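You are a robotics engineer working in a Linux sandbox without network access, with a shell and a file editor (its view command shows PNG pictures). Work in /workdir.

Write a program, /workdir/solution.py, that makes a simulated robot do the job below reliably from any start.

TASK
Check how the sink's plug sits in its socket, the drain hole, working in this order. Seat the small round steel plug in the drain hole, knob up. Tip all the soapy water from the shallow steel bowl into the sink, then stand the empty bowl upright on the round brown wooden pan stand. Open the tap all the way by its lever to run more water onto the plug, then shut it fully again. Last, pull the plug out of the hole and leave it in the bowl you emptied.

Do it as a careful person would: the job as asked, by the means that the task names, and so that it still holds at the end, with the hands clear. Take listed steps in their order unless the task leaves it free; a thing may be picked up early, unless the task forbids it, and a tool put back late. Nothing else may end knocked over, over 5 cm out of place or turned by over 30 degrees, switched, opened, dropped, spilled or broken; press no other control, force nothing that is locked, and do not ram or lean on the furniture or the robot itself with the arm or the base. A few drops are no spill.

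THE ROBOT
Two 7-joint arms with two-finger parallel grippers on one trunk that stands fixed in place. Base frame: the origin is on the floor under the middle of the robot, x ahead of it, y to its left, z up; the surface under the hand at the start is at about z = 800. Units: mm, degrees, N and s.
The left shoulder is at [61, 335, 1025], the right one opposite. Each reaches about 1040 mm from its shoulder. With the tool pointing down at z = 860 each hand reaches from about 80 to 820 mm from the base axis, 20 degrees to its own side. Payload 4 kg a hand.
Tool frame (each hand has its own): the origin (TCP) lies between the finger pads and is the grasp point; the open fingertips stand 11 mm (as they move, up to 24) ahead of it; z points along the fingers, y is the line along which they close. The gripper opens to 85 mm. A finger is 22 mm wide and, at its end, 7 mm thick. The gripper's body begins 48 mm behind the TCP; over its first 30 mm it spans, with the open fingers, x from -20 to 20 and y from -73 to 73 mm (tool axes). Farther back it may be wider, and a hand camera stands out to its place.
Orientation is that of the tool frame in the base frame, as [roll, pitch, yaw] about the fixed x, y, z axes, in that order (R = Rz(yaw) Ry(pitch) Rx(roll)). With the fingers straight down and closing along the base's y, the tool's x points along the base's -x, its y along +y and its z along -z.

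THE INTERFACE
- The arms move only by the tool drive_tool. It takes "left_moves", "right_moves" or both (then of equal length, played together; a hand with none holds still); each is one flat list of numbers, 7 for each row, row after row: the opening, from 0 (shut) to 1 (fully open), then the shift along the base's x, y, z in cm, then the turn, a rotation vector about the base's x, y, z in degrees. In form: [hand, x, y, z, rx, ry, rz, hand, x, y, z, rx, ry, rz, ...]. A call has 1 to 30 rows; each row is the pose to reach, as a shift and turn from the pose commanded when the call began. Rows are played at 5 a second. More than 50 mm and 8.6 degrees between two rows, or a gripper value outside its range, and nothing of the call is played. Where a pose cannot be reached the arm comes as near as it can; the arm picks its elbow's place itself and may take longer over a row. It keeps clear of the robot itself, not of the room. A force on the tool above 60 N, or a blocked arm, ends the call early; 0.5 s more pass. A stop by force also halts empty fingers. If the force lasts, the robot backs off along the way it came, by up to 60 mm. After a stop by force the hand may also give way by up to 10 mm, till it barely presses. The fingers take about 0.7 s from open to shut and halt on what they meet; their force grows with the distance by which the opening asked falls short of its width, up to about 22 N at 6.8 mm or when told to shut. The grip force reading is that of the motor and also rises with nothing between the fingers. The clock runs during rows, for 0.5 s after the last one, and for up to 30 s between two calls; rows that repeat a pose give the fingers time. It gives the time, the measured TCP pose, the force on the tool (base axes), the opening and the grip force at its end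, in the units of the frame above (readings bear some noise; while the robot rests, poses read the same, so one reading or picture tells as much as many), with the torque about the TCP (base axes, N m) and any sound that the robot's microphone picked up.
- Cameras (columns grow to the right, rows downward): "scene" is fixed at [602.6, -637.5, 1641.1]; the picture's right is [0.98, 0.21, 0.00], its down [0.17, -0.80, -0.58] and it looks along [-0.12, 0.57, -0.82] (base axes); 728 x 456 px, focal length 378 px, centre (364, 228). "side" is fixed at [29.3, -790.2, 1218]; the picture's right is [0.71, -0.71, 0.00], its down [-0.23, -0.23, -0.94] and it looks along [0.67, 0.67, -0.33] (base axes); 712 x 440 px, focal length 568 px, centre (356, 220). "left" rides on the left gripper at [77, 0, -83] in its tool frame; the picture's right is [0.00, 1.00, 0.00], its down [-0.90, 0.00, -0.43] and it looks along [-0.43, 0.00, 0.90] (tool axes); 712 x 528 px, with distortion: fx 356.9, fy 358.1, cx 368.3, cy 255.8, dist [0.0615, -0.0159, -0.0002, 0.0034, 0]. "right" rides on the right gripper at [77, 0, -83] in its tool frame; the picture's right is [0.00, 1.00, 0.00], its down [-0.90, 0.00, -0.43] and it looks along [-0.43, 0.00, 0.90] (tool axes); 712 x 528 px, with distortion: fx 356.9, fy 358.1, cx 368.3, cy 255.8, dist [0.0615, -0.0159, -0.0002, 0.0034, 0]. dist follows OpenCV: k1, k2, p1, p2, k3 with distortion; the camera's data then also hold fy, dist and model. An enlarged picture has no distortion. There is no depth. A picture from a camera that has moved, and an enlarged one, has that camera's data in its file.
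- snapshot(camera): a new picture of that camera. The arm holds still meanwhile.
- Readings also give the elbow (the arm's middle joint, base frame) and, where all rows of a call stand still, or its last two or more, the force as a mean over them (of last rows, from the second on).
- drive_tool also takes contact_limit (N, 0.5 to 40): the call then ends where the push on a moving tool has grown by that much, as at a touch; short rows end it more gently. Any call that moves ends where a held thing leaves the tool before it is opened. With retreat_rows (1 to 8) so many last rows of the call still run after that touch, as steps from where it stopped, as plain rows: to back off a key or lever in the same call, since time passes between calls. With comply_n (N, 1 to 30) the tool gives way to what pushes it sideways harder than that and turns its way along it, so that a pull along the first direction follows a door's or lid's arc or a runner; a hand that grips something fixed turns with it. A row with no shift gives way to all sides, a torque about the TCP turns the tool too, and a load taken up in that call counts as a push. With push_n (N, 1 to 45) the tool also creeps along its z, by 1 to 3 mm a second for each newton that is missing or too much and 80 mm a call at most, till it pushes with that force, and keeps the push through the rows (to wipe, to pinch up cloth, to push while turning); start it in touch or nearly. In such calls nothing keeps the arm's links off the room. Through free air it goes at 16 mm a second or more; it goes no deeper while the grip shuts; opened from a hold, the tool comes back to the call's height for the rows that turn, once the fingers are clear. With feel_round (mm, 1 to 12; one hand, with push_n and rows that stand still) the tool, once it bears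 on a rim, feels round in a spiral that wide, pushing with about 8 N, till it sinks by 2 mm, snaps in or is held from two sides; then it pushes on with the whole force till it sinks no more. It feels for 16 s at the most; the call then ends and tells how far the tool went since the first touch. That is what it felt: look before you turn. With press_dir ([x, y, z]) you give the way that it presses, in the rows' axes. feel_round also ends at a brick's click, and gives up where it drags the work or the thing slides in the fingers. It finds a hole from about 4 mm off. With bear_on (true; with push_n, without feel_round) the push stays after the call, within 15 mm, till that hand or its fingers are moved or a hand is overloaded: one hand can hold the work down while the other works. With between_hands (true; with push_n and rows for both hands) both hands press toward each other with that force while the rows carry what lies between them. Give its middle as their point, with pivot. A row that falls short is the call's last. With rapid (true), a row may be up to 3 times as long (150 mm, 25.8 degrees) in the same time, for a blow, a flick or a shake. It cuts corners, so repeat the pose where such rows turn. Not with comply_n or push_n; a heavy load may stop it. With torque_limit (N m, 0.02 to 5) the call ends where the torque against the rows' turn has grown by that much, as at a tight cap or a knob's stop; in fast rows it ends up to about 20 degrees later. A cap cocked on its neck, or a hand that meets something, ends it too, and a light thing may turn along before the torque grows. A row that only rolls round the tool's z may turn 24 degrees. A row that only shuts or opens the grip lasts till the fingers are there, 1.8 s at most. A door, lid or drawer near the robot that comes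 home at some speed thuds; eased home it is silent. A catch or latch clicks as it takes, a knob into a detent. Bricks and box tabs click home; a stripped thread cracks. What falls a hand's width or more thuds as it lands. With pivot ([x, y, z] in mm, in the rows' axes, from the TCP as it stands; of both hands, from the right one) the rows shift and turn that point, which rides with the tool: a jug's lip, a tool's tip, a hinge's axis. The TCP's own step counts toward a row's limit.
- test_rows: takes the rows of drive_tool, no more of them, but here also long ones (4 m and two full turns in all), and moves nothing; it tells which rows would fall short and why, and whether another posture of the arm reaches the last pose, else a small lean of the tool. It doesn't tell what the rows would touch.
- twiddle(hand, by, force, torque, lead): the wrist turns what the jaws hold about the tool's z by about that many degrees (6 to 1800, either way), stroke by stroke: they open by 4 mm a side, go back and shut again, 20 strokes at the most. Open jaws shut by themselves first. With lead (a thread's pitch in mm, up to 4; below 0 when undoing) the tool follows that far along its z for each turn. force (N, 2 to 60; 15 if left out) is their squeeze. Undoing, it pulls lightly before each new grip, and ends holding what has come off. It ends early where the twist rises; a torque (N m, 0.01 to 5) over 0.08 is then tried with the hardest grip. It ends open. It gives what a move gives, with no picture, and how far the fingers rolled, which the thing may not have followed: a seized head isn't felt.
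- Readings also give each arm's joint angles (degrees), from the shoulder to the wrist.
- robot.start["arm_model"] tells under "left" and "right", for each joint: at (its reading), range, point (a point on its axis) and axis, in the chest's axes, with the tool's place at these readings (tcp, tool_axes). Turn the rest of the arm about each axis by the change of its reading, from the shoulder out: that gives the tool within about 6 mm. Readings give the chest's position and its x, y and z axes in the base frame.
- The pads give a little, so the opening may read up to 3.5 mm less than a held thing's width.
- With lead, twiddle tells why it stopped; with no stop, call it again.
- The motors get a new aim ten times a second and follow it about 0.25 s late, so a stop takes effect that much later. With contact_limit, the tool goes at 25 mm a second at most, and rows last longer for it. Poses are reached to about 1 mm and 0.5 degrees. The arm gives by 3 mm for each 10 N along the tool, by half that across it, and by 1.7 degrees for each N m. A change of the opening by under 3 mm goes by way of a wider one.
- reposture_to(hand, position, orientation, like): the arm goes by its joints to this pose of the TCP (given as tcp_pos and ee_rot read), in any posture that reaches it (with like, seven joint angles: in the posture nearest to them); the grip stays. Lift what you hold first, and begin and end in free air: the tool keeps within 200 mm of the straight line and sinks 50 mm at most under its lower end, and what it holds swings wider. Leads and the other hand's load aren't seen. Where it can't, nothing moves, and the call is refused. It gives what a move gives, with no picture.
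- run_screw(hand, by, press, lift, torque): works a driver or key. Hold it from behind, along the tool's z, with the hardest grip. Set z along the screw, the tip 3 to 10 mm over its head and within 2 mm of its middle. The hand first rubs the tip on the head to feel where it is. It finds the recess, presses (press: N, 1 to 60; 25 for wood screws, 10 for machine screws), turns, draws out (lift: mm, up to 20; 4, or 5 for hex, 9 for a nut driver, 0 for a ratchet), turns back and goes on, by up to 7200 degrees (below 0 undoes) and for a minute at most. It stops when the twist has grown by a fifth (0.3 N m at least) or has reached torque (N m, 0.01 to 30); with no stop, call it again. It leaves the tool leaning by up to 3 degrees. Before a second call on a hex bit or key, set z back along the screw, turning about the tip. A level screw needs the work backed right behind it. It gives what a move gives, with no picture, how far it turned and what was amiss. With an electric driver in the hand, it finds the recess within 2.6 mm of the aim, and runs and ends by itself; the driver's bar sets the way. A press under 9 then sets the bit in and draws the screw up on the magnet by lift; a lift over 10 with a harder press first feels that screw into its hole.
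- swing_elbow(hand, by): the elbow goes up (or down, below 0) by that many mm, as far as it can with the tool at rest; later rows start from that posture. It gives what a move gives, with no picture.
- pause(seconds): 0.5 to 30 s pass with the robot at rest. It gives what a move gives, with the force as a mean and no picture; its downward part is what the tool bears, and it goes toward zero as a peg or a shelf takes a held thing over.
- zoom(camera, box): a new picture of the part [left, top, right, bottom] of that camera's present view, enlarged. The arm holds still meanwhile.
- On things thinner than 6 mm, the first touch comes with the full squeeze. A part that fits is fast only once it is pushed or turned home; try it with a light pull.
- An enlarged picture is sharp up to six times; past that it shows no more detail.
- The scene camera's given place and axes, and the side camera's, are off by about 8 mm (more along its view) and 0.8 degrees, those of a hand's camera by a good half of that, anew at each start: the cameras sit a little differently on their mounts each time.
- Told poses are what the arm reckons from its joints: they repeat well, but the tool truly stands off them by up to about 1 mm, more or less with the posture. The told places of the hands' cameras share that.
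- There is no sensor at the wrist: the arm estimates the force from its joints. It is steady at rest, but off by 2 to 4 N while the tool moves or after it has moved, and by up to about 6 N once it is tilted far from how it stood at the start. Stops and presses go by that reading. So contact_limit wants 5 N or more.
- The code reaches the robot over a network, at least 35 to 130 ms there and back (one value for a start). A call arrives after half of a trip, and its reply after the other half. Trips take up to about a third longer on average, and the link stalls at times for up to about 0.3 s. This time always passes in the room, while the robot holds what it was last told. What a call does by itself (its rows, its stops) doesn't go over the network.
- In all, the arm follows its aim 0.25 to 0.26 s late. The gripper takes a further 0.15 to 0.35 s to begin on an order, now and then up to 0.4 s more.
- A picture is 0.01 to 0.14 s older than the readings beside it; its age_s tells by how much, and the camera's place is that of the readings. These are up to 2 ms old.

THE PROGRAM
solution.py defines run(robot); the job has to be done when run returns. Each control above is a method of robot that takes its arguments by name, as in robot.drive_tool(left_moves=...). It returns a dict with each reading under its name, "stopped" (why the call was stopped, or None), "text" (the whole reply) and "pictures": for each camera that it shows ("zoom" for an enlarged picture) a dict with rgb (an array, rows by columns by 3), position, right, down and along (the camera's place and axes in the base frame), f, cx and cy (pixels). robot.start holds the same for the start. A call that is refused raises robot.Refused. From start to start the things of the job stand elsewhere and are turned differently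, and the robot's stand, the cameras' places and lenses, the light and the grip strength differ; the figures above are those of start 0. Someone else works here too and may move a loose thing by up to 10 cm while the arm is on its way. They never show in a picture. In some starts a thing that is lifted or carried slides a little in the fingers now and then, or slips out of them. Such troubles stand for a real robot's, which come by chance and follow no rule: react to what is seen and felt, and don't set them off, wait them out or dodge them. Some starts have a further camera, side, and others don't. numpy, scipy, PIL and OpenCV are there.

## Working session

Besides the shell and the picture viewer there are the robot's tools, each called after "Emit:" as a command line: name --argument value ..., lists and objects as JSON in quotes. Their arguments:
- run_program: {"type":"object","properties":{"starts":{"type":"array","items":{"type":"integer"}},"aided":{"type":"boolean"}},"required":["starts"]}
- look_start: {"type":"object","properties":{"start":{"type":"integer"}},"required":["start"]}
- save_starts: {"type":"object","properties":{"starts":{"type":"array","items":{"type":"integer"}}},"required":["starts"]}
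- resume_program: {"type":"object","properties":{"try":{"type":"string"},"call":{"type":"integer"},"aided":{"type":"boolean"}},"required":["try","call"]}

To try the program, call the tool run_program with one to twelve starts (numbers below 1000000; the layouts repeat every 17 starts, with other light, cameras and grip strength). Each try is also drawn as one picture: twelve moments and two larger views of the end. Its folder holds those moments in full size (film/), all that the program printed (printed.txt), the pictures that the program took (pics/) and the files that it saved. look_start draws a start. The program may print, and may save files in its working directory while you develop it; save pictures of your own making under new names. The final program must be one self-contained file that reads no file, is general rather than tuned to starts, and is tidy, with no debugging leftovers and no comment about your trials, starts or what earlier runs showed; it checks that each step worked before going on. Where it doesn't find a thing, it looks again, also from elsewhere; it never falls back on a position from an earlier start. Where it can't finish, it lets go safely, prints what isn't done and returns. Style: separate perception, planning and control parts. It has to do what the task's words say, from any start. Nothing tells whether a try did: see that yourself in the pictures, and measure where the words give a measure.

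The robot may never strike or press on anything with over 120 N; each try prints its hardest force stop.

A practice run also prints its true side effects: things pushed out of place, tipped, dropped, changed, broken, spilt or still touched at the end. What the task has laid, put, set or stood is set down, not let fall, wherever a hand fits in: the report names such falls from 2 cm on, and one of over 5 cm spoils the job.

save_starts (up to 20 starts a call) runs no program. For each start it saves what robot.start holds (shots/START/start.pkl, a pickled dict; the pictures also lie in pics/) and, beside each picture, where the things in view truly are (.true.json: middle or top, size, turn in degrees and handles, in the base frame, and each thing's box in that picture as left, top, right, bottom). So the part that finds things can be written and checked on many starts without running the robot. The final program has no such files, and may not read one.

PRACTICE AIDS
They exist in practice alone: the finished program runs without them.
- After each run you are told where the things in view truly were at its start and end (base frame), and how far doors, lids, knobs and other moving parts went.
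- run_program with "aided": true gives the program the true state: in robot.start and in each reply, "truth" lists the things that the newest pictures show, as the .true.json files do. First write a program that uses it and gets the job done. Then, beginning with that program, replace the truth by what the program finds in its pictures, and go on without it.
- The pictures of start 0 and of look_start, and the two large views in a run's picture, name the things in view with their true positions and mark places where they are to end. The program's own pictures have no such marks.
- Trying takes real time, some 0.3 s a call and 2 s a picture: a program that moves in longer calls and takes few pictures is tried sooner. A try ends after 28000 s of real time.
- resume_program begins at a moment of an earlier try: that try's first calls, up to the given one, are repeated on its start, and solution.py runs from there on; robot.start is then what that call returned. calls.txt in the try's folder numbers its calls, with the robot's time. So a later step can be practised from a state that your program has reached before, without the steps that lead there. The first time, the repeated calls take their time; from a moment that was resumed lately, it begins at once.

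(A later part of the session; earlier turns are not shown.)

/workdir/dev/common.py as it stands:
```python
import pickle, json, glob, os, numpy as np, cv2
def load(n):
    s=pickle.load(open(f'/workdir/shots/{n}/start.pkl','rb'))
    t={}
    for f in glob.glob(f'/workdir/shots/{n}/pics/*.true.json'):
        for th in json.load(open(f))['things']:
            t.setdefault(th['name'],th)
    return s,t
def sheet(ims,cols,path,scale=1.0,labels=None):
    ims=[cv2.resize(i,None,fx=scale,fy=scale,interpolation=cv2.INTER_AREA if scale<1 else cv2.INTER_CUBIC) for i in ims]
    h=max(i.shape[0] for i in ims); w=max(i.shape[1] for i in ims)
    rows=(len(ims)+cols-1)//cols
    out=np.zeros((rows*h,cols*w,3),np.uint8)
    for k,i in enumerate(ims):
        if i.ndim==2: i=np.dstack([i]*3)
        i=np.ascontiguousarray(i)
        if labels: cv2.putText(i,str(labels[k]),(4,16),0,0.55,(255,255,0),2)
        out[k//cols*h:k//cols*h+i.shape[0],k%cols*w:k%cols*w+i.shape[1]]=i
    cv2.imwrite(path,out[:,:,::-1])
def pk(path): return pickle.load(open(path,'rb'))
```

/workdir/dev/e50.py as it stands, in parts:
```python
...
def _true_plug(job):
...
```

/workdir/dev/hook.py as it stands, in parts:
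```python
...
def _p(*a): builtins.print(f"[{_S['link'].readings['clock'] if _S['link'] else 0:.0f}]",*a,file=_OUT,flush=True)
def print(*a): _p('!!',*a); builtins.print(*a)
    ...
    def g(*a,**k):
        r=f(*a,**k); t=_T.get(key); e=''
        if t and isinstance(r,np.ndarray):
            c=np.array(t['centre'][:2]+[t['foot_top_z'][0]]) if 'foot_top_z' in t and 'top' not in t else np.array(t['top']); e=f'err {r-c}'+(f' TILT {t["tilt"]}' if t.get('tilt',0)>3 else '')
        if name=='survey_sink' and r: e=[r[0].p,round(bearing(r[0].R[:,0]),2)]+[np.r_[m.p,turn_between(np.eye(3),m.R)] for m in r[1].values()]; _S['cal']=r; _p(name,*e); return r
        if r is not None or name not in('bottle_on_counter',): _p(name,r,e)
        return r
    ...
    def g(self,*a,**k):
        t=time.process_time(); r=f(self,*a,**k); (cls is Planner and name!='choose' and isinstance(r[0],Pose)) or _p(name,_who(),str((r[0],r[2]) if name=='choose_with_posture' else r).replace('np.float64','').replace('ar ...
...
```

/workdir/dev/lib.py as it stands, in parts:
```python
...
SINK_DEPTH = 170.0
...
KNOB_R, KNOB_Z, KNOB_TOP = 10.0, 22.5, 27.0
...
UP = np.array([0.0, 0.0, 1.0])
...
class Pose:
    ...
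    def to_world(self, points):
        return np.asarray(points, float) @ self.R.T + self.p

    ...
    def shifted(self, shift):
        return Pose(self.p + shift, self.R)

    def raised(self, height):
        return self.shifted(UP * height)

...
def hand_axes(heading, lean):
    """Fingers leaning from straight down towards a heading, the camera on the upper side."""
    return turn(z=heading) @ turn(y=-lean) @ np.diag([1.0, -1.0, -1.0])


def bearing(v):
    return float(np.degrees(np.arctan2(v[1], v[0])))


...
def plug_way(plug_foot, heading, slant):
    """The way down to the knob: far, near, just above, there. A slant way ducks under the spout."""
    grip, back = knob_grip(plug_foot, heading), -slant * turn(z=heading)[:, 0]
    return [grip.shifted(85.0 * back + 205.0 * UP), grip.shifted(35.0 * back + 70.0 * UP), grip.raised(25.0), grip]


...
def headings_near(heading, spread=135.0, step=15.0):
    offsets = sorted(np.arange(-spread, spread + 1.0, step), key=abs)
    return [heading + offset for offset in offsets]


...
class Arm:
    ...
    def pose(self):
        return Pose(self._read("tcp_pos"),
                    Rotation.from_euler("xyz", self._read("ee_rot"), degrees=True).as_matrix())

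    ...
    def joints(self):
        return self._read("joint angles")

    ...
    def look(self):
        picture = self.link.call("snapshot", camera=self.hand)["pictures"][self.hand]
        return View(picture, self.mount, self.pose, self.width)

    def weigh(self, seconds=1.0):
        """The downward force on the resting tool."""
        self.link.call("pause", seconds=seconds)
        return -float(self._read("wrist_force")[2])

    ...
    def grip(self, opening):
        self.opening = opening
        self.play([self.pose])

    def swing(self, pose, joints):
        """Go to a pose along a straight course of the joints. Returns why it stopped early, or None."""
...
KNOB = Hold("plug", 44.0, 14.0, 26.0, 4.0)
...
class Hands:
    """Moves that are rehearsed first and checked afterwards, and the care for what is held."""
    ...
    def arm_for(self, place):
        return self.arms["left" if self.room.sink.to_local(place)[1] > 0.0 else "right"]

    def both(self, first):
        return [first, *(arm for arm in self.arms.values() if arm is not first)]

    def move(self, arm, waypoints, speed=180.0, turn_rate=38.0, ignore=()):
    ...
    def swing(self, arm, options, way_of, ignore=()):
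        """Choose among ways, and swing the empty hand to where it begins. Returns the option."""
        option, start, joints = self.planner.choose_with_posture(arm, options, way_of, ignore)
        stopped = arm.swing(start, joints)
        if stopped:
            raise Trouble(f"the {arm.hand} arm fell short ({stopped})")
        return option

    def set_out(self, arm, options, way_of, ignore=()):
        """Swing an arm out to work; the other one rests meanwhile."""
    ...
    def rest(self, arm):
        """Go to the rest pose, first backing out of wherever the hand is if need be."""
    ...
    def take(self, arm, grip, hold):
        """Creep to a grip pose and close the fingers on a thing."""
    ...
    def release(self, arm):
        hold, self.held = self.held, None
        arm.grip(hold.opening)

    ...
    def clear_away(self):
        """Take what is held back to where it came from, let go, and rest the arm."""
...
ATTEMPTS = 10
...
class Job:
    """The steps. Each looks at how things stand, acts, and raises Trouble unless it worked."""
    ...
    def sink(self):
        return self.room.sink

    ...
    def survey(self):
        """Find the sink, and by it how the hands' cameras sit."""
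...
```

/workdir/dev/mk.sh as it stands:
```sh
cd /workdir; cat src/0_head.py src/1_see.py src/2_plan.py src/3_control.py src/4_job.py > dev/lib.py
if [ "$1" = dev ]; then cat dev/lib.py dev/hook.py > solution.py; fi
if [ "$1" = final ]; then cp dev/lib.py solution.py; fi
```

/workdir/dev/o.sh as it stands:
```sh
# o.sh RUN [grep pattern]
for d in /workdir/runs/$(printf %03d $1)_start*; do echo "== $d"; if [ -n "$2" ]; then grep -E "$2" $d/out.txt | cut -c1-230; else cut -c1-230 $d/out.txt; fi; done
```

```bash
cd /workdir; cat dev/fake.py; ls runs/044_start149 runs/044_start149/pics; cat runs/044_start149/calls.txt | cut -c1-150 | tail -60
```

```text
"""Kinematic stand-in for the robot: checks planning and job logic with perception replaced by the truth."""
import sys,time; sys.path.insert(0,'/workdir/dev')
import lib
from lib import *
from common import load
np.set_printoptions(precision=0,suppress=True,linewidth=200)
CAM=Pose(np.array([77.,0,-83]),np.array([[0,1,0],[-.9026,0,-.4305],[-.4305,0,.9026]]).T)
class Fake:
    class Refused(Exception): pass
    def __init__(s,n,rng,slip=0.0,move=0.0,**place):
        s.start,t=load(n); s.rng=rng; s.slip=slip; s.move=move; s.drain=np.array(t['kitchen sink plug hole']['top'],float); s.sink=Pose(s.drain,np.eye(3))
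        f=lambda k:np.array(t[k]['centre'][:2]+[800.]) if k in t else None
        s.at={'plug':f('plug'),'bowl':f('steel bowl of soapy water'),'stand':f('wooden pan stand'),'bottle':f('washing-up liquid')}
        if s.at['stand'] is None: s.at['stand']=np.array([s.drain[0]+150,-380,800.])
        if s.at['bottle'] is None: s.at['bottle']=np.array([s.drain[0]+130,400,800.])
        for k,v in place.items(): s.at[k]=s.drain+np.array(v,float)
        s.K={h:Kinematics(s.start,h) for h in HANDS}; s.q={h:np.array(s.start[h+'_joint angles']) for h in HANDS}; s.w={h:85. for h in HANDS}
        s.held=None; s.lever=0.; s.maxlever=0; s.water=4.; s.clock=0.; s.events=[]; s.calls=0; s.worst=''; s.stat={h:np.full(3,999.) for h in HANDS}; s.carried={'plug':0,'bowl':0}
    def pose(s,h): return s.K[h].forward(s.q[h])[0]
    def reply(s,stopped=None):
        s.calls+=1; o={'stopped':stopped,'text':'','clock':s.clock}
        for h in HANDS:
            P=s.pose(h); o|={h+'_tcp_pos':P.p,h+'_ee_rot':Rotation.from_matrix(P.R).as_euler('xyz',degrees=True),h+'_joint angles':s.q[h].copy(),h+'_grip_width':s.w[h],
              h+'_wrist_force':[0,0,-(s.water if s.held and s.held[:2]==(h,'bowl') else 0)]}
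        return o
    def support(s,name,p):
        if name=='plug' and flat_distance(p,s.at['bowl'])<45: return s.at['bowl'][2]+4
        if in_basin(s.sink,p): return 630.
        return 813. if flat_distance(p,s.at['stand'])<72 else 800.
    def drop(s,scatter=0):
        h,name,rel=s.held; s.held=None
        if name=='lever': return
        p=s.at[name]; fall=p[2]-s.support(name,p); p=p+np.r_[s.rng.normal(size=2)*scatter*fall,0]*1.0
        d=flat_distance(p,s.at['bowl'])
        if name=='plug' and 34<d<108: p=p+(p-s.at['bowl'])*[1,1,0]*((34 if d<80 else 108)/d-1)
        if in_basin(s.sink,p):
            r=40 if name=='plug' else 92; l=p-s.drain; l[0]=np.clip(l[0],-219+r,151-r); l[1]=np.clip(l[1],-229+r,229-r); p=l+s.drain
        p[2]=s.support(name,p); s.at[name]=p
        if scatter: s.events.append(f'slip {name} {fall:.0f} -> {p-s.drain}')
    def grip(s,h,w):
        P=s.pose(h)
        if s.held and s.held[0]==h:
            if w>25: s.drop(); s.w[h]=w
            return
        if w<1 and s.w[h]>25:
            if length(P.to_world(KNOB_IN_TOOL)-s.at['plug']-UP*KNOB_Z)<8: s.held=(h,'plug',Pose(P.to_local(s.at['plug']),P.R.T)); s.w[h]=20.5; return
            if abs(flat_distance(P.p,s.at['bowl'])-78)<10 and 10<P.p[2]-s.at['bowl'][2]<55: s.held=(h,'bowl',Pose(P.to_local(s.at['bowl']),P.R.T)); s.w[h]=5.5; return
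            if length(P.p-lever_grip(s.sink,30,s.lever).p)<12: s.held=(h,'lever',(P.R,s.lever)); s.w[h]=11.5; return
        s.w[h]=w
    def drive_tool(s,contact_limit=None,**kw):
        (k,rows),=kw.items(); h=k.split('_')[0]; P0=s.pose(h); last=P0
        for row in np.reshape(rows,(-1,7)):
            goal=Pose(P0.p+10*row[1:4],turn(*row[4:])@P0.R)
            if length(goal.p-last.p)>50 or length(turn_between(last.R,goal.R))>8.6: raise s.Refused('long row')
            last=goal; s.grip(h,row[0]*85); s.clock+=.2
            q=s.K[h].solve(s.q[h],goal,8)
            if q is None: s.events.append('unreachable row '+str([f.function for f in __import__('inspect').stack(0)[4:8]])+str(s.q[h])); return s.reply()
            s.q[h]=q; P=s.pose(h)
            e=s.K[h].forward(q)[1][3]; st=s.stat[h]; st[0]=min(st[0],abs(q[5])); st[1]=min(st[1],487-72-e[1]); st[2]=min(st[2],s.K[h].joint_room(q))
            if st[2]==s.K[h].joint_room(q)<8: s.worst=(h,[f.function for f in __import__('inspect').stack(0)[3:7]],q,P.p)
            if s.held and s.held[0]==h:
                name,rel=s.held[1:]
                if name=='lever':
                    a=rel[1]-turn_between(rel[0],P.R)[1]; s.lever=np.clip(a,0,40); s.maxlever=max(s.maxlever,s.lever)
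                    if contact_limit and (a>44 or a<-2.4): return s.reply('touch')
                    continue
                B=P@rel; s.at[name]=B.p; s.carried[name]+=.2
                if name=='bowl' and B.R[2,2]<0.1: s.water=0.
                if contact_limit and B.p[2]<s.support(name,B.p)+(0 if name=='plug' else 4): return s.reply('touch')
                if B.R[2,2]>.9 and not contact_limit and s.rng.random()<s.slip*.2 and B.p[2]>s.support(name,B.p)+8: s.drop(.25); s.w[h]=0.; return s.reply('left the tool')
        s.clock+=.5; return s.reply()
    def reposture_to(s,hand,position,orientation,like):
        q=s.K[hand].solve(np.array(like),Pose(np.array(position),Rotation.from_euler('xyz',orientation,degrees=True).as_matrix()),10)
        if q is None: raise s.Refused('unreachable')
        if abs(q[1])<2.5:
            d=s.rng.uniform(-35,35); q=s.K[hand].solve(q+[d,0,d,0,0,0,0],s.K[hand].forward(q)[0],10)
        s.q[hand]=q; s.clock+=2
        if s.rng.random()<s.move:
            name=s.rng.choice(['plug','bowl','stand']); p=s.at[name]
            for _ in range(30):
                a=s.rng.uniform(0,6.3); n=p+s.rng.uniform(40,100)*np.array([np.cos(a),np.sin(a),0]); l=n-s.drain; R={'plug':34,'bowl':82,'stand':72,'bottle':40}
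                if p[2]==800 and not (name=='stand' and flat_distance(p,s.at['bowl'])<50) and -335+R[name]<l[0]<273-R[name] and 240+R[name]*.8<abs(l[1])<487-R[name] and all(flat_distance(n,v)>R[name]+R[k] for k,v in s.at.items() if k!=name):
                    s.at[name]=n; s.events.append(f'moved {name} {l}'); s.move=0; break
        return s.reply()
    def pause(s,seconds): s.clock+=seconds; return s.reply()
    def snapshot(s,camera):
        C=s.pose(camera)@CAM; p=dict(s.start['pictures'][camera]); p.update(position=C.p,right=C.R[:,0],down=C.R[:,1],along=C.R[:,2]); return {'pictures':{camera:p},'stopped':None}
def patch(r):
    def vis(v,name,rad,z,share=.55): return not(r.held and r.held[1]==name) and v.shows(v.pixels(circle(rad,z,24).points+r.at[name])).mean()>share
    N=lambda name:r.at[name]+np.r_[r.rng.normal(size=2)*.5,0]
    inb=lambda:in_basin(r.sink,r.at['plug']); inbowl=lambda:flat_distance(r.at['plug'],r.at['bowl'])<45
    lib.rough_sink=lambda views:r.drain.copy(); lib.survey_sink=lambda *a:(r.sink,{h:NO_SHIFT for h in HANDS})
    lib.plug_on_counter=lambda v,s,b,c:N('plug') if vis(v,'plug',33,5) and not inb() and not inbowl() else None
    lib.plug_in_basin=lambda v,s:N('plug') if vis(v,'plug',33,5) and inb() and length(v.camera.p-r.at['plug'])<520 else None
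    lib.plug_on_drain=lambda v,s:N('plug') if vis(v,'plug',27,5) and flat_distance(r.at['plug'],r.drain)<25 else None
    lib.plug_in_bowl=lambda v,b:N('plug') if vis(v,'plug',33,5) and inbowl() else None
    lib.drain_state=lambda v,s:'open' if flat_distance(r.at['plug'],r.drain)>25 else 'covered'
    lib.drain_middle=lambda v,s:r.drain
    lib.bowl_at=lambda v,places:N('bowl') if vis(v,'bowl',82,59,.45) and np.min(np.linalg.norm(places-r.at['bowl'],axis=1))<16 else None
    lib.bowl_leaning_on=lambda v,s:None
    lib.stand_at=lambda v,s:N('stand') if vis(v,'stand',72,6) and flat_distance(r.at['stand'],r.at['bowl'])>100 else None
    lib.stand_beside_bowl=lambda v,s,b:N('stand') if 30<flat_distance(r.at['stand'],r.at['bowl'])<160 else None
    lib.bottle_on_counter=lambda v,s:N('bottle') if vis(v,'bottle',30,0,.3) else None
    lib.stream_fit=lambda v,s:.5*(r.lever>3)
def go(n,seed=0,verbose=False,**kw):
    r=Fake(n,np.random.default_rng(seed),**kw); patch(r); lib.print=lambda *a:None if 'slipped' in a[0] or (r.events and r.events[-1][-20:]==a[0][-20:]) else r.events.append(a[0].replace('Trouble in the step ','')[:9]+'..'+a[0][-45:] if a[0][0]!='T' or 'step' in a[0] else a[0]); t=time.process_time(); lib.run(r)
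    ok=flat_distance(r.at['bowl'],r.at['stand'])<25 and flat_distance(r.at['plug'],r.at['bowl'])<45 and r.water==0 and r.maxlever==40 and r.lever==0 and not r.held
    print(n,seed,'OK ' if ok else 'BAD',f"t{r.clock:.0f} cpu{time.process_time()-t:.0f} carry {r.carried['plug']:.0f}/{r.carried['bowl']:.0f} q6/wall/lim {r.stat['left']} {r.stat['right'][[0,2]]}",' | '.join(e for e in r.events if e!='The job is done.') +(str(r.worst) if verbose>1 else '') if verbose or not ok else [sum('slip ' in e for e in r.events)]+[e for e in r.events if '..' in e],flush=True); return ok
if __name__=='__main__':
    from multiprocessing import Pool
    import functools
    def one(a): return go(a[0],a[1],**kw)
    kw=eval(sys.argv[2]) if len(sys.argv)>2 else {}
    cases=[c if isinstance(c,tuple) else (c,0) for c in eval(sys.argv[1])]
    with Pool(2) as p: res=p.map(one,cases,1)
    print(sum(res),'of',len(res))
runs/044_start149:
calls.txt
film
film.png
pics
printed.txt
solution.py

runs/044_start149/pics:
000_left.json
000_left.png
000_right.json
000_right.png
000_scene.json
000_scene.png
000_side.json
000_side.png
009_left.json
009_left.png
018_right.json
018_right.png
026_left.json
026_left.png
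040_right.json
040_right.png
048_left.json
048_left.png
055_left.json
055_left.png
070_left.json
070_left.png
078_right.json
078_right.png
079_right.json
079_right.png
081_left.json
081_left.png
090_right.json
090_right.png
112_right.json
112_right.png
117_right.json
117_right.png
118_right.json
118_right.png
119_left.json
119_left.png
129_left.json
129_left.png
140_left.json
140_left.png
141_right.json
141_right.png
142_right.json
142_right.png
147_right.json
147_right.png
151_right.json
151_right.png
164_right.json
164_right.png
165_right.json
165_right.png
171_right.json
171_right.png
177_right.json
177_right.png
180_right.json
180_right.png
184_right.json
184_right.png
188_right.json
188_right.png
191_right.json
191_right.png
195_right.json
195_right.png
199_right.json
199_right.png
201_right.json
201_right.png
207_left.json
207_left.png
213_left.json
213_left.png
217_left.json
217_left.png
228_right.json
228_right.png
231_right.json
231_right.png
237_right.json
237_right.png
238_right.json
238_right.png
244_right.json
244_right.png
249_right.json
249_right.png
252_right.json
252_right.png
257_right.json
257_right.png
260_right.json
260_right.png
263_right.json
263_right.png
267_right.json
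267_right.png
271_right.json
271_right.png
273_right.json
273_right.png
279_left.json
279_left.png
285_left.json
285_left.png
289_left.json
289_left.png
300_right.json
300_right.png
302_right.json
302_right.png
308_right.json
308_right.png
309_right.json
309_right.png
315_right.json
315_right.png
320_right.json
320_right.png
323_right.json
323_right.png
328_right.json
328_right.png
330_right.json
330_right.png
333_right.json
333_right.png
337_right.json
337_right.png
340_right.json
340_right.png
342_right.json
342_right.png
349_left.json
349_left.png
354_left.json
354_left.png
358_left.json
358_left.png
369_right.json
369_right.png
371_right.json
371_right.png
377_right.json
377_right.png
378_right.json
378_right.png
384_right.json
384_right.png
389_right.json
389_right.png
392_right.json
392_right.png
396_right.json
396_right.png
399_right.json
399_right.png
403_right.json
403_right.png
407_right.json
407_right.png
410_right.json
410_right.png
412_right.json
412_right.png
418_left.json
418_left.png
424_left.json
424_left.png
428_left.json
428_left.png
438_right.json
438_right.png
440_right.json
440_right.png
449_right.json
449_right.png
451_right.json
451_right.png
460_right.json
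460_right.png
461_right.json
461_right.png
467_right.json
467_right.png
472_right.json
472_right.png
475_right.json
475_right.png
479_right.json
479_right.png
482_right.json
482_right.png
485_right.json
485_right.png
490_right.json
490_right.png
493_right.json
493_right.png
495_right.json
495_right.png
501_left.json
501_left.png
506_left.json
506_left.png
510_left.json
510_left.png
521_right.json
521_right.png
523_right.json
523_right.png
529_right.json
529_right.png
530_right.json
530_right.png
535_right.json
535_right.png
541_right.json
541_right.png
544_right.json
544_right.png
548_right.json
548_right.png
551_right.json
551_right.png
554_right.json
554_right.png
558_right.json
558_right.png
561_right.json
561_right.png
563_right.json
563_right.png
569_left.json
569_left.png
575_left.json
575_left.png
579_left.json
579_left.png
589_right.json
589_right.png
591_right.json
591_right.png
600_right.json
600_right.png
602_right.json
602_right.png
611_right.json
611_right.png
612_right.json
612_right.png
617_right.json
617_right.png
622_right.json
622_right.png
625_right.json
625_right.png
629_right.json
629_right.png
632_right.json
632_right.png
635_right.json
635_right.png
639_right.json
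639_right.png
642_right.json
642_right.png
644_right.json
644_right.png
650_left.json
650_left.png
655_left.json
655_left.png
659_left.json
659_left.png
662_left.json
662_left.png
666_left.json
666_left.png
670_left.json
670_left.png
673_left.json
673_left.png
677_left.json
677_left.png
562 1085.8 s reposture_to
563 1087.8 s reposture_to
564 1087.8 s snapshot
565 1090.1 s reposture_to
566 1091.5 s reposture_to
567 1091.5 s snapshot
568 1094.4 s reposture_to
569 1096.4 s reposture_to
570 1098.5 s reposture_to
571 1098.5 s snapshot
572 1101.9 s reposture_to
573 1102.0 s snapshot
574 1104.9 s reposture_to
575 1106.4 s reposture_to
576 1106.5 s snapshot
577 1109.6 s reposture_to
578 1111.5 s reposture_to
579 1113.4 s reposture_to
580 1113.4 s snapshot
581 1116.8 s reposture_to
582 1118.6 s reposture_to
583 1118.6 s snapshot
584 1122.1 s reposture_to
585 1122.1 s snapshot
586 1125.6 s reposture_to
587 1128.4 s reposture_to
588 1130.5 s reposture_to
589 1132.5 s reposture_to
590 1134.5 s reposture_to
591 1134.6 s snapshot
592 1138.0 s reposture_to
593 1140.0 s reposture_to
594 1142.0 s reposture_to
595 1144.1 s reposture_to
596 1144.1 s snapshot
597 1147.7 s reposture_to
598 1149.6 s reposture_to
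599 1151.5 s reposture_to
600 1151.5 s snapshot
601 1154.4 s reposture_to
602 1155.9 s reposture_to
603 1156.0 s snapshot
604 1158.7 s reposture_to
605 1160.2 s reposture_to
606 1160.2 s snapshot
607 1163.4 s reposture_to
608 1165.3 s reposture_to
609 1167.2 s reposture_to
610 1167.3 s snapshot
611 1169.9 s reposture_to
612 1171.7 s reposture_to
613 1171.8 s snapshot
614 1174.8 s reposture_to
615 1176.8 s reposture_to
616 1178.9 s reposture_to
617 1179.0 s snapshot
618 1182.0 s drive_tool
619 1183.9 s reposture_to
620 1185.9 s reposture_to
621 1187.8 s reposture_to
```

```bash
cd /workdir; cat dev/lg.py; sh dev/o.sh 45 'TRUTH|!!|TAKE' | head -90; cat runs/045_start0/printed.txt | tail -20
```

```text
import sys,pickle,numpy as np,cv2,glob
sys.path.insert(0,'/workdir')
from common import *
def log(run,start):
    L=pk(f'/workdir/runs/{run:03d}_start{start}/log.pkl')
    for t,P,o,T in L:
        for p in P.values():
            if 'png' in p and 'rgb' not in p: p['rgb']=cv2.imdecode(p['png'],1)
    return L
from lib import *
np.set_printoptions(precision=1,suppress=True,linewidth=200)
def P_(o,h): return Pose(np.array(o[h+'_tcp_pos']),Rotation.from_euler('xyz',o[h+'_ee_rot'],degrees=True).as_matrix())
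def V(e,cam=None,mount=None):
    t,P,o,T=e; cam=cam or list(P)[0]
    v=View(P[cam],mount or NO_SHIFT,P_(o,cam),o[cam+'_grip_width']) if cam in('left','right') else View(P[cam])
    v.rgb=P[cam]['rgb']; v.cam=cam; v.tag=t; v.T=T; v.o=o; return v
def draw(v,outs=(),mask=True,gain=1.0):
    im=np.clip(v.rgb*gain,0,255).astype(np.uint8).copy()
    if mask:
        cs,_=cv2.findContours(1-v.clear,cv2.RETR_LIST,cv2.CHAIN_APPROX_SIMPLE); cv2.drawContours(im,cs,-1,(0,0,255),1)
    for o in outs:
        for u in v.pixels(o.points): cv2.circle(im,(int(u[0]*16),int(u[1]*16)),16,(255,0,0),-1,cv2.LINE_AA,4)
    return im
RUNS=[(8,k) for k in (1,2,3,5,6,7,8,9)]+[(7,1),(7,4)]
== /workdir/runs/045_start0
[84] TAKE plug left 20.3 [-0.3 -1.  -0.2]
[105] TAKE plug left 20.3 [ 0.7  0.1 -0.1]
[126] TRUTH [-1.1 -0.5 11. ] tilt 0 az 0
[144] TAKE plug right 20.8 [-0.1 -0.4  0.4]
[184] TRUTH [-38.1 110.5  11. ] tilt 0 az 0
[198] TAKE plug left 20.0 [0.2 0.6 0.7]
[226] TRUTH [ -81.1 -111.5   11. ] tilt 0 az 0
[238] TAKE plug right 20.8 [-0.3 -0.   0.3]
[264] TRUTH [-99.1 140.5  11. ] tilt 0 az 0
[274] TAKE plug left 20.0 [0.5 0.  0.8]
[301] TRUTH [-25.1 -93.5  11. ] tilt 0 az 0
[311] TAKE plug right 20.3 [-0.  -0.3  0.2]
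[349] TRUTH [-17.1 130.5  15. ] tilt 139 az 0
[396] TAKE plug left 67.1 [ 0.6 -0.2 -0.1]
[407] !! the way ahead is not clear
[425] TRUTH [ -49.1 -122.5   11. ] tilt 0 az 0
[437] TAKE plug right 43.9 [-0.4  0.   0.1]
[437] !! the fingers missed the plug
[446] TRUTH [  30.9 -157.5   11. ] tilt 0 az 0
[458] TAKE plug right 20.8 [0.3 0.3 0.2]
[488] TRUTH [-60.1 104.5  11. ] tilt 0 az 0
[501] TAKE plug left 20.0 [-0.5  0.5  0.4]
[529] TRUTH [-118.1  -83.5   15. ] tilt 139 az -22
[568] TAKE plug right 65.5 [ 1.  -0.6  0.5]
[594] TRUTH [-49.1 127.5  11. ] tilt 0 az 0
[609] TAKE plug left 20.8 [ 0.  -0.4 -0.1]
[634] TRUTH [ -33.1 -151.5   11. ] tilt 0 az 0
[648] TAKE plug right 20.8 [-0.2  0.3  0.3]
[674] TRUTH [-44.1  63.5  11. ] tilt 0 az 0
[689] TAKE plug left 20.8 [ 0.1 -0.9  0. ]
[714] TRUTH [ -90.1 -181.5   11. ] tilt 0 az 0
[730] TAKE plug right 20.8 [-0.3  0.1  0.7]
[755] TRUTH [-12.1 183.5  11. ] tilt 0 az 0
== /workdir/runs/045_start3
[83] TAKE plug left 20.8 [ 0.4 -0.   1.2]
[112] TRUTH [ 1.5 -0.4 12.6] tilt 0 az 0
[130] TAKE plug right 20.5 [ 0.5  0.1 -0.6]
[171] TRUTH [-32.5  90.6  16.6] tilt 139 az -72
[218] TAKE plug left 65.6 [-0.  -0.5 -0.7]
[242] TRUTH [-87.5   8.6  16.6] tilt 139 az 79
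[283] TAKE plug left 66.4 [-0.2 -0.   0.5]
[312] TRUTH [ -51.5 -128.4   12.6] tilt 0 az 0
[328] TAKE plug right 44.3 [-0.5 -0.   0.5]
[328] !! the fingers missed the plug
[338] TRUTH [ -99.5 -100.4   12.6] tilt 0 az 0
[350] TAKE plug right 20.8 [-0.3  0.2  0.1]
[376] TRUTH [-97.5  80.6  16.6] tilt 140 az 135
[426] TAKE plug left 68.0 [0.3 0.  1.4]
[447] TRUTH [-86.5   8.6  16.6] tilt 140 az 68
[487] TAKE plug left 67.5 [0.1 0.5 0.4]
[517] TRUTH [ -52.5 -126.4   12.6] tilt 0 az 0
[531] TAKE plug right 20.0 [-0.4  0.4  0.6]
[533] !! STOP  stopped in row 8 (right hand): the held thing left the tool; the commanded pose is now the measured one [665.2, -113.7, 816.8] [-3.1, 0.2, -1.8] 0.0
[535] !! the plug slipped out of the fingers
[546] TRUTH [ -52.5 -127.4   12.6] tilt 0 az 0
[561] TAKE plug right 20.0 [ 0.1  0.4 -0.2]
[585] TRUTH [-51.5  28.6  16.6] tilt 139 az -18
[627] TAKE plug left 65.1 [0.1 0.  0. ]
[649] TRUTH [-87.5   8.6  16.6] tilt 138 az 81
[690] TAKE plug left 65.9 [0.8 0.2 0.4]
[719] TRUTH [ -47.5 -127.4   12.6] tilt 0 az 0
[734] TAKE plug right 20.8 [0.3 0.1 0.1]
[757] TRUTH [-62.5  86.6  12.6] tilt 0 az 0
[771] TAKE plug left 20.0 [-0.2  0.1  0.5]
[797] TRUTH [-97.5 -79.4  16.6] tilt 139 az -112
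[843] TAKE plug right 67.2 [0.1 0.2 1.1]
[864] TRUTH [-90.5 -10.4  16.6] tilt 139 az -68
the way ahead is not clear
the fingers missed the plug
```

```bash
cd /workdir; sed -n '1,14p' dev/e50.py > dev/ecommon.py; cat >> dev/ecommon.py <<'EOF'
def _drop(job,plug,rng,where='basin'):
    H=job.hands; arm=H.arm_for(plug)
    def way(o):
        axes=hand_axes(o[0],o[1]); g=Pose(plug+UP*KNOB_Z-axes@np.array([0,0,14.]),axes); return [g.shifted(100*(UP-axes[:,2])),g.raised(30),g]
    if where=='counter': arm=H.arms['right']
    for arm in H.both(arm):
        try: o=H.set_out(arm,[(h,l) for l in (-20,-10,0,15) for h in headings_near(-arm.side*60,150,30)],way); break
        except Trouble: pass
    s=arm.side
    w=way(o); arm.opening=KNOB.opening; H.move(arm,w[1:2]); H.take(arm,w[2],KNOB); H.move(arm,[w[1],w[0]])
    if where=='basin':
        P=job.sink.to_world([rng.uniform(-130,30),-s*rng.uniform(-20,150),SINK_DEPTH+rng.uniform(30,70)])
    else:
        P=job.sink.to_world([rng.uniform(-200,-60),-s*rng.uniform(290,330),SINK_DEPTH+rng.uniform(55,75)])
    H.swing(arm,[(h,l) for l in (105,100,90,80) for h in (-s*70,-s*85,-s*55)],lambda o:[Pose(P,hand_axes(*o))])
    H.release(arm); arm.weigh(1.); H.rest(arm); H.dropped.add('plug')
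def _step(job,step):
    for _ in range(ATTEMPTS):
        try: step(); return True
        except Trouble as t:
            print(t)
            try: job.hands.clear_away()
            except Trouble as t: print('clear',t)
            _true_plug(job)
    return False
_take=Hands.take
def _tk(self,arm,grip,hold):
    try: _take(self,arm,grip,hold)
    finally: _p('TAKE',hold.name,hold.most,arm.hand,arm.width,arm.pose.p-grip.p)
Hands.take=_tk
_ov=overturned_plug
def overturned_plug(*a):
    r=_ov(*a); _p('OV',None if r is None else (r.place-a[1].p,round(r.heading%360),r.tilt)); return r
EOF
cat > dev/e51.py <<'EOF'
def _run(robot):
    job=Job(robot); job.survey(); _step(job,job.seat_plug); rng=np.random.default_rng(int(job.arms['left'].joints[0]*1000)%1000)
    for k in range(9):
        plug=_true_plug(job)
        if plug is None: break
        try:
            if isinstance(plug,OverturnedPlug):
                for arm in job.hands.both(job.hands.arm_for(plug.place))[:1]:
                    for d in (-50,0,50):
                        try:
                            facing=bearing(plug.place-arm.model.shoulder)+d
                            o=job.hands.set_out(arm,[(h,sl) for h in headings_near(facing,30) for sl in (1.,0.)],lambda o:plug_way(plug.place,*o))
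                            far,near,*_=plug_way(plug.place,*o); arm.look(); arm.opening=KNOB.opening; job.hands.move(arm,[near]); arm.look(); job.hands.move(arm,[far])
                        except Trouble as t: print('view',t)
                    job.hands.rest(arm)
                _p('REAL')
                if not _step(job,job.seat_plug): _p('FAILED'); break
            else: _drop(job,plug,rng,'counter' if k%3==0 else 'basin')
        except Trouble as t:
            print(t); job.hands.clear_away()
    _true_plug(job)
EOF
sh dev/mk.sh; cat dev/lib.py dev/hook.py dev/ecommon.py dev/e51.py > solution.py; python -c "import ast;ast.parse(open('solution.py').read())"
```

```text
(no output)
```

Emit:
run_program --starts '[1,4,6,8]' --aided true

```text
start 1: the program crashed; ended at 344 s after 178 calls; force stops 0; side effects: sink sink drain1 plug was dropped, not set down; picture: runs/046_start1/film.png
truly, at the start (base frame, mm): plug middle [295.0, 402.0, 813.0], turned -4.0 degrees; kitchen sink plug hole top [573.0, 0.0, 630.0], turned -90.0 degrees; steel bowl of soapy water middle [331.0, -368.0, 829.0], turned 125.0 degrees; sink bowl middle [544.0, 0.0, 642.0], turned -90.0 degrees; wooden pan stand middle [684.0, -406.0, 807.0], turned 11.0 degrees; tap lever middle [778.0, -60.0, 872.0], turned to 0.0 degrees (shut 0.0, open 40.0); tap spout middle [700.0, 0.0, 1072.0], turned to 0.0 degrees (shut 0.0, open 60.0)
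truly, at the end (base frame, mm): plug middle [652.0, 173.0, 643.0], turned 133.0 degrees; kitchen sink plug hole top [573.0, 0.0, 630.0], turned -90.0 degrees; steel bowl of soapy water middle [331.0, -368.0, 829.0], turned 125.0 degrees; sink bowl middle [544.0, 0.0, 642.0], turned -90.0 degrees; wooden pan stand middle [684.0, -406.0, 807.0], turned 11.0 degrees; tap lever middle [778.0, -60.0, 872.0], turned to 0.0 degrees (shut 0.0, open 40.0); tap spout middle [700.0, 0.0, 1072.0], turned to 0.0 degrees (shut 0.0, open 60.0); washing-up liquid middle [730.0, 442.0, 912.0], turned -90.0 degrees
truly, parts that move: tap lever turns from 0 (shut) to 40 (open) degrees: 0 at the start, 0 to 0 on the way, 0 at the end; tap spout turns from 0 (shut) to 60 (open) degrees: 0 at the start, 0 to 0 on the way, 0 at the end; right sink cupboard door turns from 0 (shut) to 94 (open) degrees: 0 at the start, 0 to 0 on the way, 0 at the end
the fingers missed the plug
the plug slipped out of the fingers
the arm has no safe way there
Traceback (most recent call last):
  File "solution.py", line 1833, in run
    try: _run(robot)
         ~~~~^^^^^^^
  File "solution.py", line 1924, in _run
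    else: _drop(job,plug,rng,'counter' if k%3==0 else 'basin')
          ~~~~~^^^^^^^^^^^^^^^^^^^^^^^^^^^^^^^^^^^^^^^^^^^^^^^
  File "solution.py", line 1883, in _drop
    w=way(o); arm.opening=KNOB.opening; H.move(arm,w[1:2]); H.take(arm,w[2],KNOB); H.move(arm,[w[1],w[0]])
          ^
UnboundLocalError: cannot access local variable 'o' where it is not associated with a value

start 4: the program ran to its end; ended at 536 s after 262 calls; force stops 0; side effects: sink sink drain1 plug was dropped, not set down; picture: runs/046_start4/film.png
truly, at the start (base frame, mm): plug middle [523.0, 457.0, 813.0], turned -101.0 degrees; kitchen sink plug hole top [723.0, 0.0, 630.0], turned -90.0 degrees; steel bowl of soapy water middle [609.0, -400.0, 829.0], turned -93.0 degrees; sink bowl middle [694.0, 0.0, 642.0], turned -90.0 degrees; wooden pan stand middle [867.0, -385.0, 807.0], turned -69.0 degrees; tap lever middle [928.0, -60.0, 872.0], turned to 0.0 degrees (shut 0.0, open 40.0); tap spout middle [850.0, 0.0, 1072.0], turned to 0.0 degrees (shut 0.0, open 60.0)
truly, at the end (base frame, mm): plug middle [647.0, -142.0, 643.0], turned -179.0 degrees; kitchen sink plug hole top [723.0, 0.0, 630.0], turned -90.0 degrees; steel bowl of soapy water middle [609.0, -400.0, 829.0], turned -93.0 degrees; sink bowl middle [694.0, 0.0, 642.0], turned -90.0 degrees; wooden pan stand middle [867.0, -385.0, 807.0], turned -69.0 degrees; tap lever middle [928.0, -60.0, 872.0], turned to 0.0 degrees (shut 0.0, open 40.0); tap spout middle [850.0, 0.0, 1072.0], turned to 0.0 degrees (shut 0.0, open 60.0); washing-up liquid middle [909.0, 390.0, 912.0], turned -90.0 degrees
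truly, parts that move: tap lever turns from 0 (shut) to 40 (open) degrees: 0 at the start, 0 to 0 on the way, 0 at the end; tap spout turns from 0 (shut) to 60 (open) degrees: 0 at the start, 0 to 0 on the way, 0 at the end; right sink cupboard door turns from 0 (shut) to 94 (open) degrees: 0 at the start, 0 to 0 on the way, 0 at the end; dial turns from 0 (shut) to 355 (open) degrees: 0 at the start, 0 to 0 on the way, 0 at the end; left sink cupboard door turns from 0 (shut) to 94 (open) degrees: 0 at the start, 0 to 0 on the way, 0 at the end
the arm has no safe way there
the arm has no safe way there
the arm has no safe way there
the arm has no safe way there

start 6: the program ran to its end; ended at 239 s after 127 calls; force stops 0; side effects: sink sink drain1 plug tipped; sink sink drain1 plug was dropped, not set down; picture: runs/046_start6/film.png
truly, at the start (base frame, mm): plug middle [458.0, 310.0, 813.0], turned -171.0 degrees; kitchen sink plug hole top [673.0, 0.0, 630.0], turned -90.0 degrees; steel bowl of soapy water middle [450.0, -392.0, 829.0], turned 113.0 degrees; sink bowl middle [644.0, 0.0, 642.0], turned -90.0 degrees; wooden pan stand middle [808.0, -373.0, 807.0], turned -71.0 degrees; tap lever middle [878.0, -60.0, 872.0], turned to 0.0 degrees (shut 0.0, open 40.0); tap spout middle [800.0, 0.0, 1072.0], turned to 0.0 degrees (shut 0.0, open 60.0)
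truly, at the end (base frame, mm): plug middle [627.0, 73.0, 643.0], turned 169.0 degrees; kitchen sink plug hole top [673.0, 0.0, 630.0], turned -90.0 degrees; steel bowl of soapy water middle [450.0, -392.0, 829.0], turned 113.0 degrees; sink bowl middle [644.0, 0.0, 642.0], turned -90.0 degrees; wooden pan stand middle [808.0, -373.0, 807.0], turned -71.0 degrees; tap lever middle [878.0, -60.0, 872.0], turned to 0.0 degrees (shut 0.0, open 40.0); washing-up liquid middle [758.0, 390.0, 912.0], turned -90.0 degrees; tap spout middle [800.0, 0.0, 1072.0], turned to 0.0 degrees (shut 0.0, open 60.0)
truly, parts that move: tap lever turns from 0 (shut) to 40 (open) degrees: 0 at the start, 0 to 0 on the way, 0 at the end; tap spout turns from 0 (shut) to 60 (open) degrees: 0 at the start, 0 to 0 on the way, 0 at the end; right sink cupboard door turns from 0 (shut) to 94 (open) degrees: 0 at the start, 0 to 0 on the way, 0 at the end
the arm has no safe way there

start 8: the program ran to its end; ended at 405 s after 200 calls; force stops 1, the hardest at 60 N; side effects: sink sink drain1 plug tipped; sink sink drain1 plug was dropped, not set down; picture: runs/046_start8/film.png
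truly, at the start (base frame, mm): plug middle [364.0, 405.0, 813.0], turned 159.0 degrees; kitchen sink plug hole top [673.0, 0.0, 630.0], turned -90.0 degrees; steel bowl of soapy water middle [440.0, -408.0, 829.0], turned -113.0 degrees; sink bowl middle [644.0, 0.0, 642.0], turned -90.0 degrees; wooden pan stand middle [669.0, -348.0, 807.0], turned -41.0 degrees; tap lever middle [878.0, -60.0, 872.0], turned to 0.0 degrees (shut 0.0, open 40.0); tap spout middle [800.0, 0.0, 1072.0], turned to 0.0 degrees (shut 0.0, open 60.0)
truly, at the end (base frame, mm): plug middle [639.0, -9.0, 647.0], turned 154.0 degrees; kitchen sink plug hole top [673.0, 0.0, 630.0], turned -90.0 degrees; steel bowl of soapy water middle [440.0, -408.0, 829.0], turned -113.0 degrees; sink bowl middle [644.0, 0.0, 642.0], turned -90.0 degrees; wooden pan stand middle [669.0, -348.0, 807.0], turned -41.0 degrees; tap lever middle [878.0, -60.0, 872.0], turned to 0.0 degrees (shut 0.0, open 40.0); washing-up liquid middle [752.0, 390.0, 912.0], turned -90.0 degrees; tap spout middle [800.0, 0.0, 1072.0], turned to 0.0 degrees (shut 0.0, open 60.0)
truly, parts that move: tap lever turns from 0 (shut) to 40 (open) degrees: 0 at the start, 0 to 0 on the way, 0 at the end; tap spout turns from 0 (shut) to 60 (open) degrees: 0 at the start, 0 to 0 on the way, 0 at the end
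the plug slipped out of the fingers
the fingers missed the plug
the fingers missed the plug
the fingers missed the plug
the fingers missed the plug
```

```bash
cd /workdir; sh dev/o.sh 46 'TRUTH|!!|TAKE|OV|REAL|FAILED' | cut -c1-200
```

```text
== /workdir/runs/046_start1
[91] TAKE plug 26.0 left 43.7 [ 0.6 -0.4  0.2]
[91] !! the fingers missed the plug
[106] TRUTH [-210.   334.4  181.8] tilt 0 az 0
[128] TAKE plug 26.0 left 19.9 [ 0.1 -0.2  0.4]
[157] TRUTH [ 1.  -1.6 11.8] tilt 0 az 0
[172] TAKE plug 26.0 right 20.4 [ 0.4 -0.7  0.2]
[213] TRUTH [-114.   377.4  181.8] tilt 0 az 0
[224] TAKE plug 26.0 left 20.8 [-0.3  0.   0.5]
[256] TRUTH [-115.  -148.6   11.8] tilt 0 az 0
[266] TAKE plug 26.0 right 19.9 [0. 1. 0.]
[269] !! STOP  stopped in row 9 (right hand): the held thing left the tool; the commanded pose is now the measured one [458.3, -113.3, 842.8] [-0.3, 2.4, 1.3] 0.0
[270] !! the plug slipped out of the fingers
[278] TRUTH [-118.  -134.6   11.8] tilt 0 az 0
[288] TAKE plug 26.0 right 19.9 [-0.4 -0.5 -0.3]
[291] !! the arm has no safe way there
[307] TRUTH [-119.  -133.6   11.8] tilt 0 az 0
[318] TAKE plug 26.0 right 19.9 [-0.2  0.   0.6]
[344] TRUTH [ 78.  173.4  11.8] tilt 0 az 0
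[344] !! CRASH Traceback (most recent call last):
== /workdir/runs/046_start4
[99] TAKE plug 26.0 left 20.8 [-0.2  0.  -0.4]
[123] TAKE plug 26.0 left 20.8 [ 0.5 -0.4  0. ]
[145] TRUTH [ 0.4  2.1 15.8] tilt 0 az 0
[162] TAKE plug 26.0 right 20.8 [0.7 0.4 1.2]
[165] !! the arm has no safe way there
[187] TRUTH [-0.6  3.1 15.8] tilt 0 az 0
[208] TAKE plug 26.0 left 20.8 [ 0.6 -0.7 -0.5]
[210] !! the arm has no safe way there
[236] TRUTH [-0.6  3.1 15.8] tilt 0 az 0
[256] TAKE plug 26.0 left 20.8 [0.6 0.6 0.1]
[282] TRUTH [-58.6 -70.9  15.8] tilt 0 az 0
[295] TAKE plug 26.0 right 20.0 [-0.  -0.2  0.2]
[298] !! the arm has no safe way there
[317] TRUTH [-59.6 -70.9  15.8] tilt 0 az 0
[330] TAKE plug 26.0 right 20.0 [-0.3  0.3  0.4]
[358] TRUTH [-106.6   25.1   15.8] tilt 0 az 0
[371] TAKE plug 26.0 left 20.8 [ 0.3  0.4 -0.5]
[410] TRUTH [ -63.6 -154.9   15.8] tilt 0 az 0
[427] TAKE plug 26.0 right 20.0 [-0.1  0.4 -0.7]
[430] !! the arm has no safe way there
[449] TRUTH [ -64.6 -154.9   15.8] tilt 0 az 0
[462] TAKE plug 26.0 right 20.0 [-0.2  0.9  0.5]
[490] TRUTH [20.4 57.1 15.8] tilt 0 az 0
[508] TAKE plug 26.0 left 20.8 [-0.5 -0.4  1. ]
[535] TRUTH [ -76.6 -140.9   15.8] tilt 0 az 0
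== /workdir/runs/046_start6
[82] TAKE plug 26.0 left 20.4 [ 0.6 -0.3 -0.2]
[103] TAKE plug 26.0 left 20.4 [-0.1 -0.7  0. ]
[122] TRUTH [-0.2  0.3 12. ] tilt 0 az 0
[138] TAKE plug 26.0 right 20.8 [ 0.  -0.2  0. ]
[140] !! the arm has no safe way there
[160] TRUTH [ 0.8  1.3 12. ] tilt 0 az 0
[177] TAKE plug 26.0 left 20.4 [ 0.2 -0.5  0.8]
[202] TRUTH [ -26.2 -156.7   12. ] tilt 0 az 0
[215] TAKE plug 26.0 right 20.4 [-0.4  0.7  0.4]
[239] TRUTH [-47.2  73.3  12. ] tilt 180 az 0
[239] TRUTH [-47.2  73.3  12. ] tilt 180 az 0
== /workdir/runs/046_start8
[80] TAKE plug 26.0 left 20.0 [0.3 0.5 0. ]
[85] !! STOP seat_plug stopped in row 10 (left hand): the held thing left the tool; the commanded pose is now the measured one [438.1, 265.0, 866.4] [0.5, -0.8, 1.0] 0.0
[86] !! the plug slipped out of the fingers
[100] TRUTH [-279.   356.3  182.7] tilt 0 az 0
[100] OV (array([-265.1,  356.8,  170. ]), 346, 180.0)
[116] OV (array([-275.2,  357.8,  170. ]), 246, 139.0)
[146] TAKE plug 72.0 left 84.8 [-1.2 -0.5  6.2]
[146] !! the fingers missed the plug
[154] TRUTH [-277.   358.3  182.7] tilt 0 az 0
[154] OV (array([-263.2,  358.9,  170. ]), 346, 180.0)
[169] OV (array([-275.7,  359.2,  170. ]), 280, 139.0)
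[200] TAKE plug 72.0 left 85.3 [-1.7 -1.4  6.5]
[200] !! the fingers missed the plug
[207] TRUTH [-278.   359.3  182.7] tilt 0 az 0
[207] OV (array([-264.9,  360. ,  170. ]), 346, 180.0)
[222] OV (array([-274.9,  361.1,  170. ]), 251, 139.0)
[251] !! STOP turn_plug stopped in row 1 (left hand): the force on the tool passed its limit at 60 N (the readings are from after the stop); the commanded [399.0, 357.7, 833.7] [3.5, -0.3, 2.9] 19.5
[253] TAKE plug 72.0 left 85.3 [ 0.2 -1.7  5. ]
[253] !! the fingers missed the plug
[260] TRUTH [-274.   360.3  182.7] tilt 0 az 0
[260] OV (array([-261.1,  360.3,  170. ]), 346, 180.0)
[276] OV None
[283] TAKE plug 26.0 left 20.0 [ 0.5 -0.2 -0.3]
[312] TRUTH [-1.   0.3 12.7] tilt 0 az 0
[329] TAKE plug 26.0 right 44.5 [-0.1  0.3  0.3]
[329] !! the fingers missed the plug
[340] TRUTH [ 70.  -22.7  12.7] tilt 0 az 0
[361] TAKE plug 26.0 right 20.0 [ 0.4  0.8 -0.4]
[405] TRUTH [-34.   -7.7  16.7] tilt 139 az 135
[405] TRUTH [-34.   -7.7  16.7] tilt 139 az 135
```

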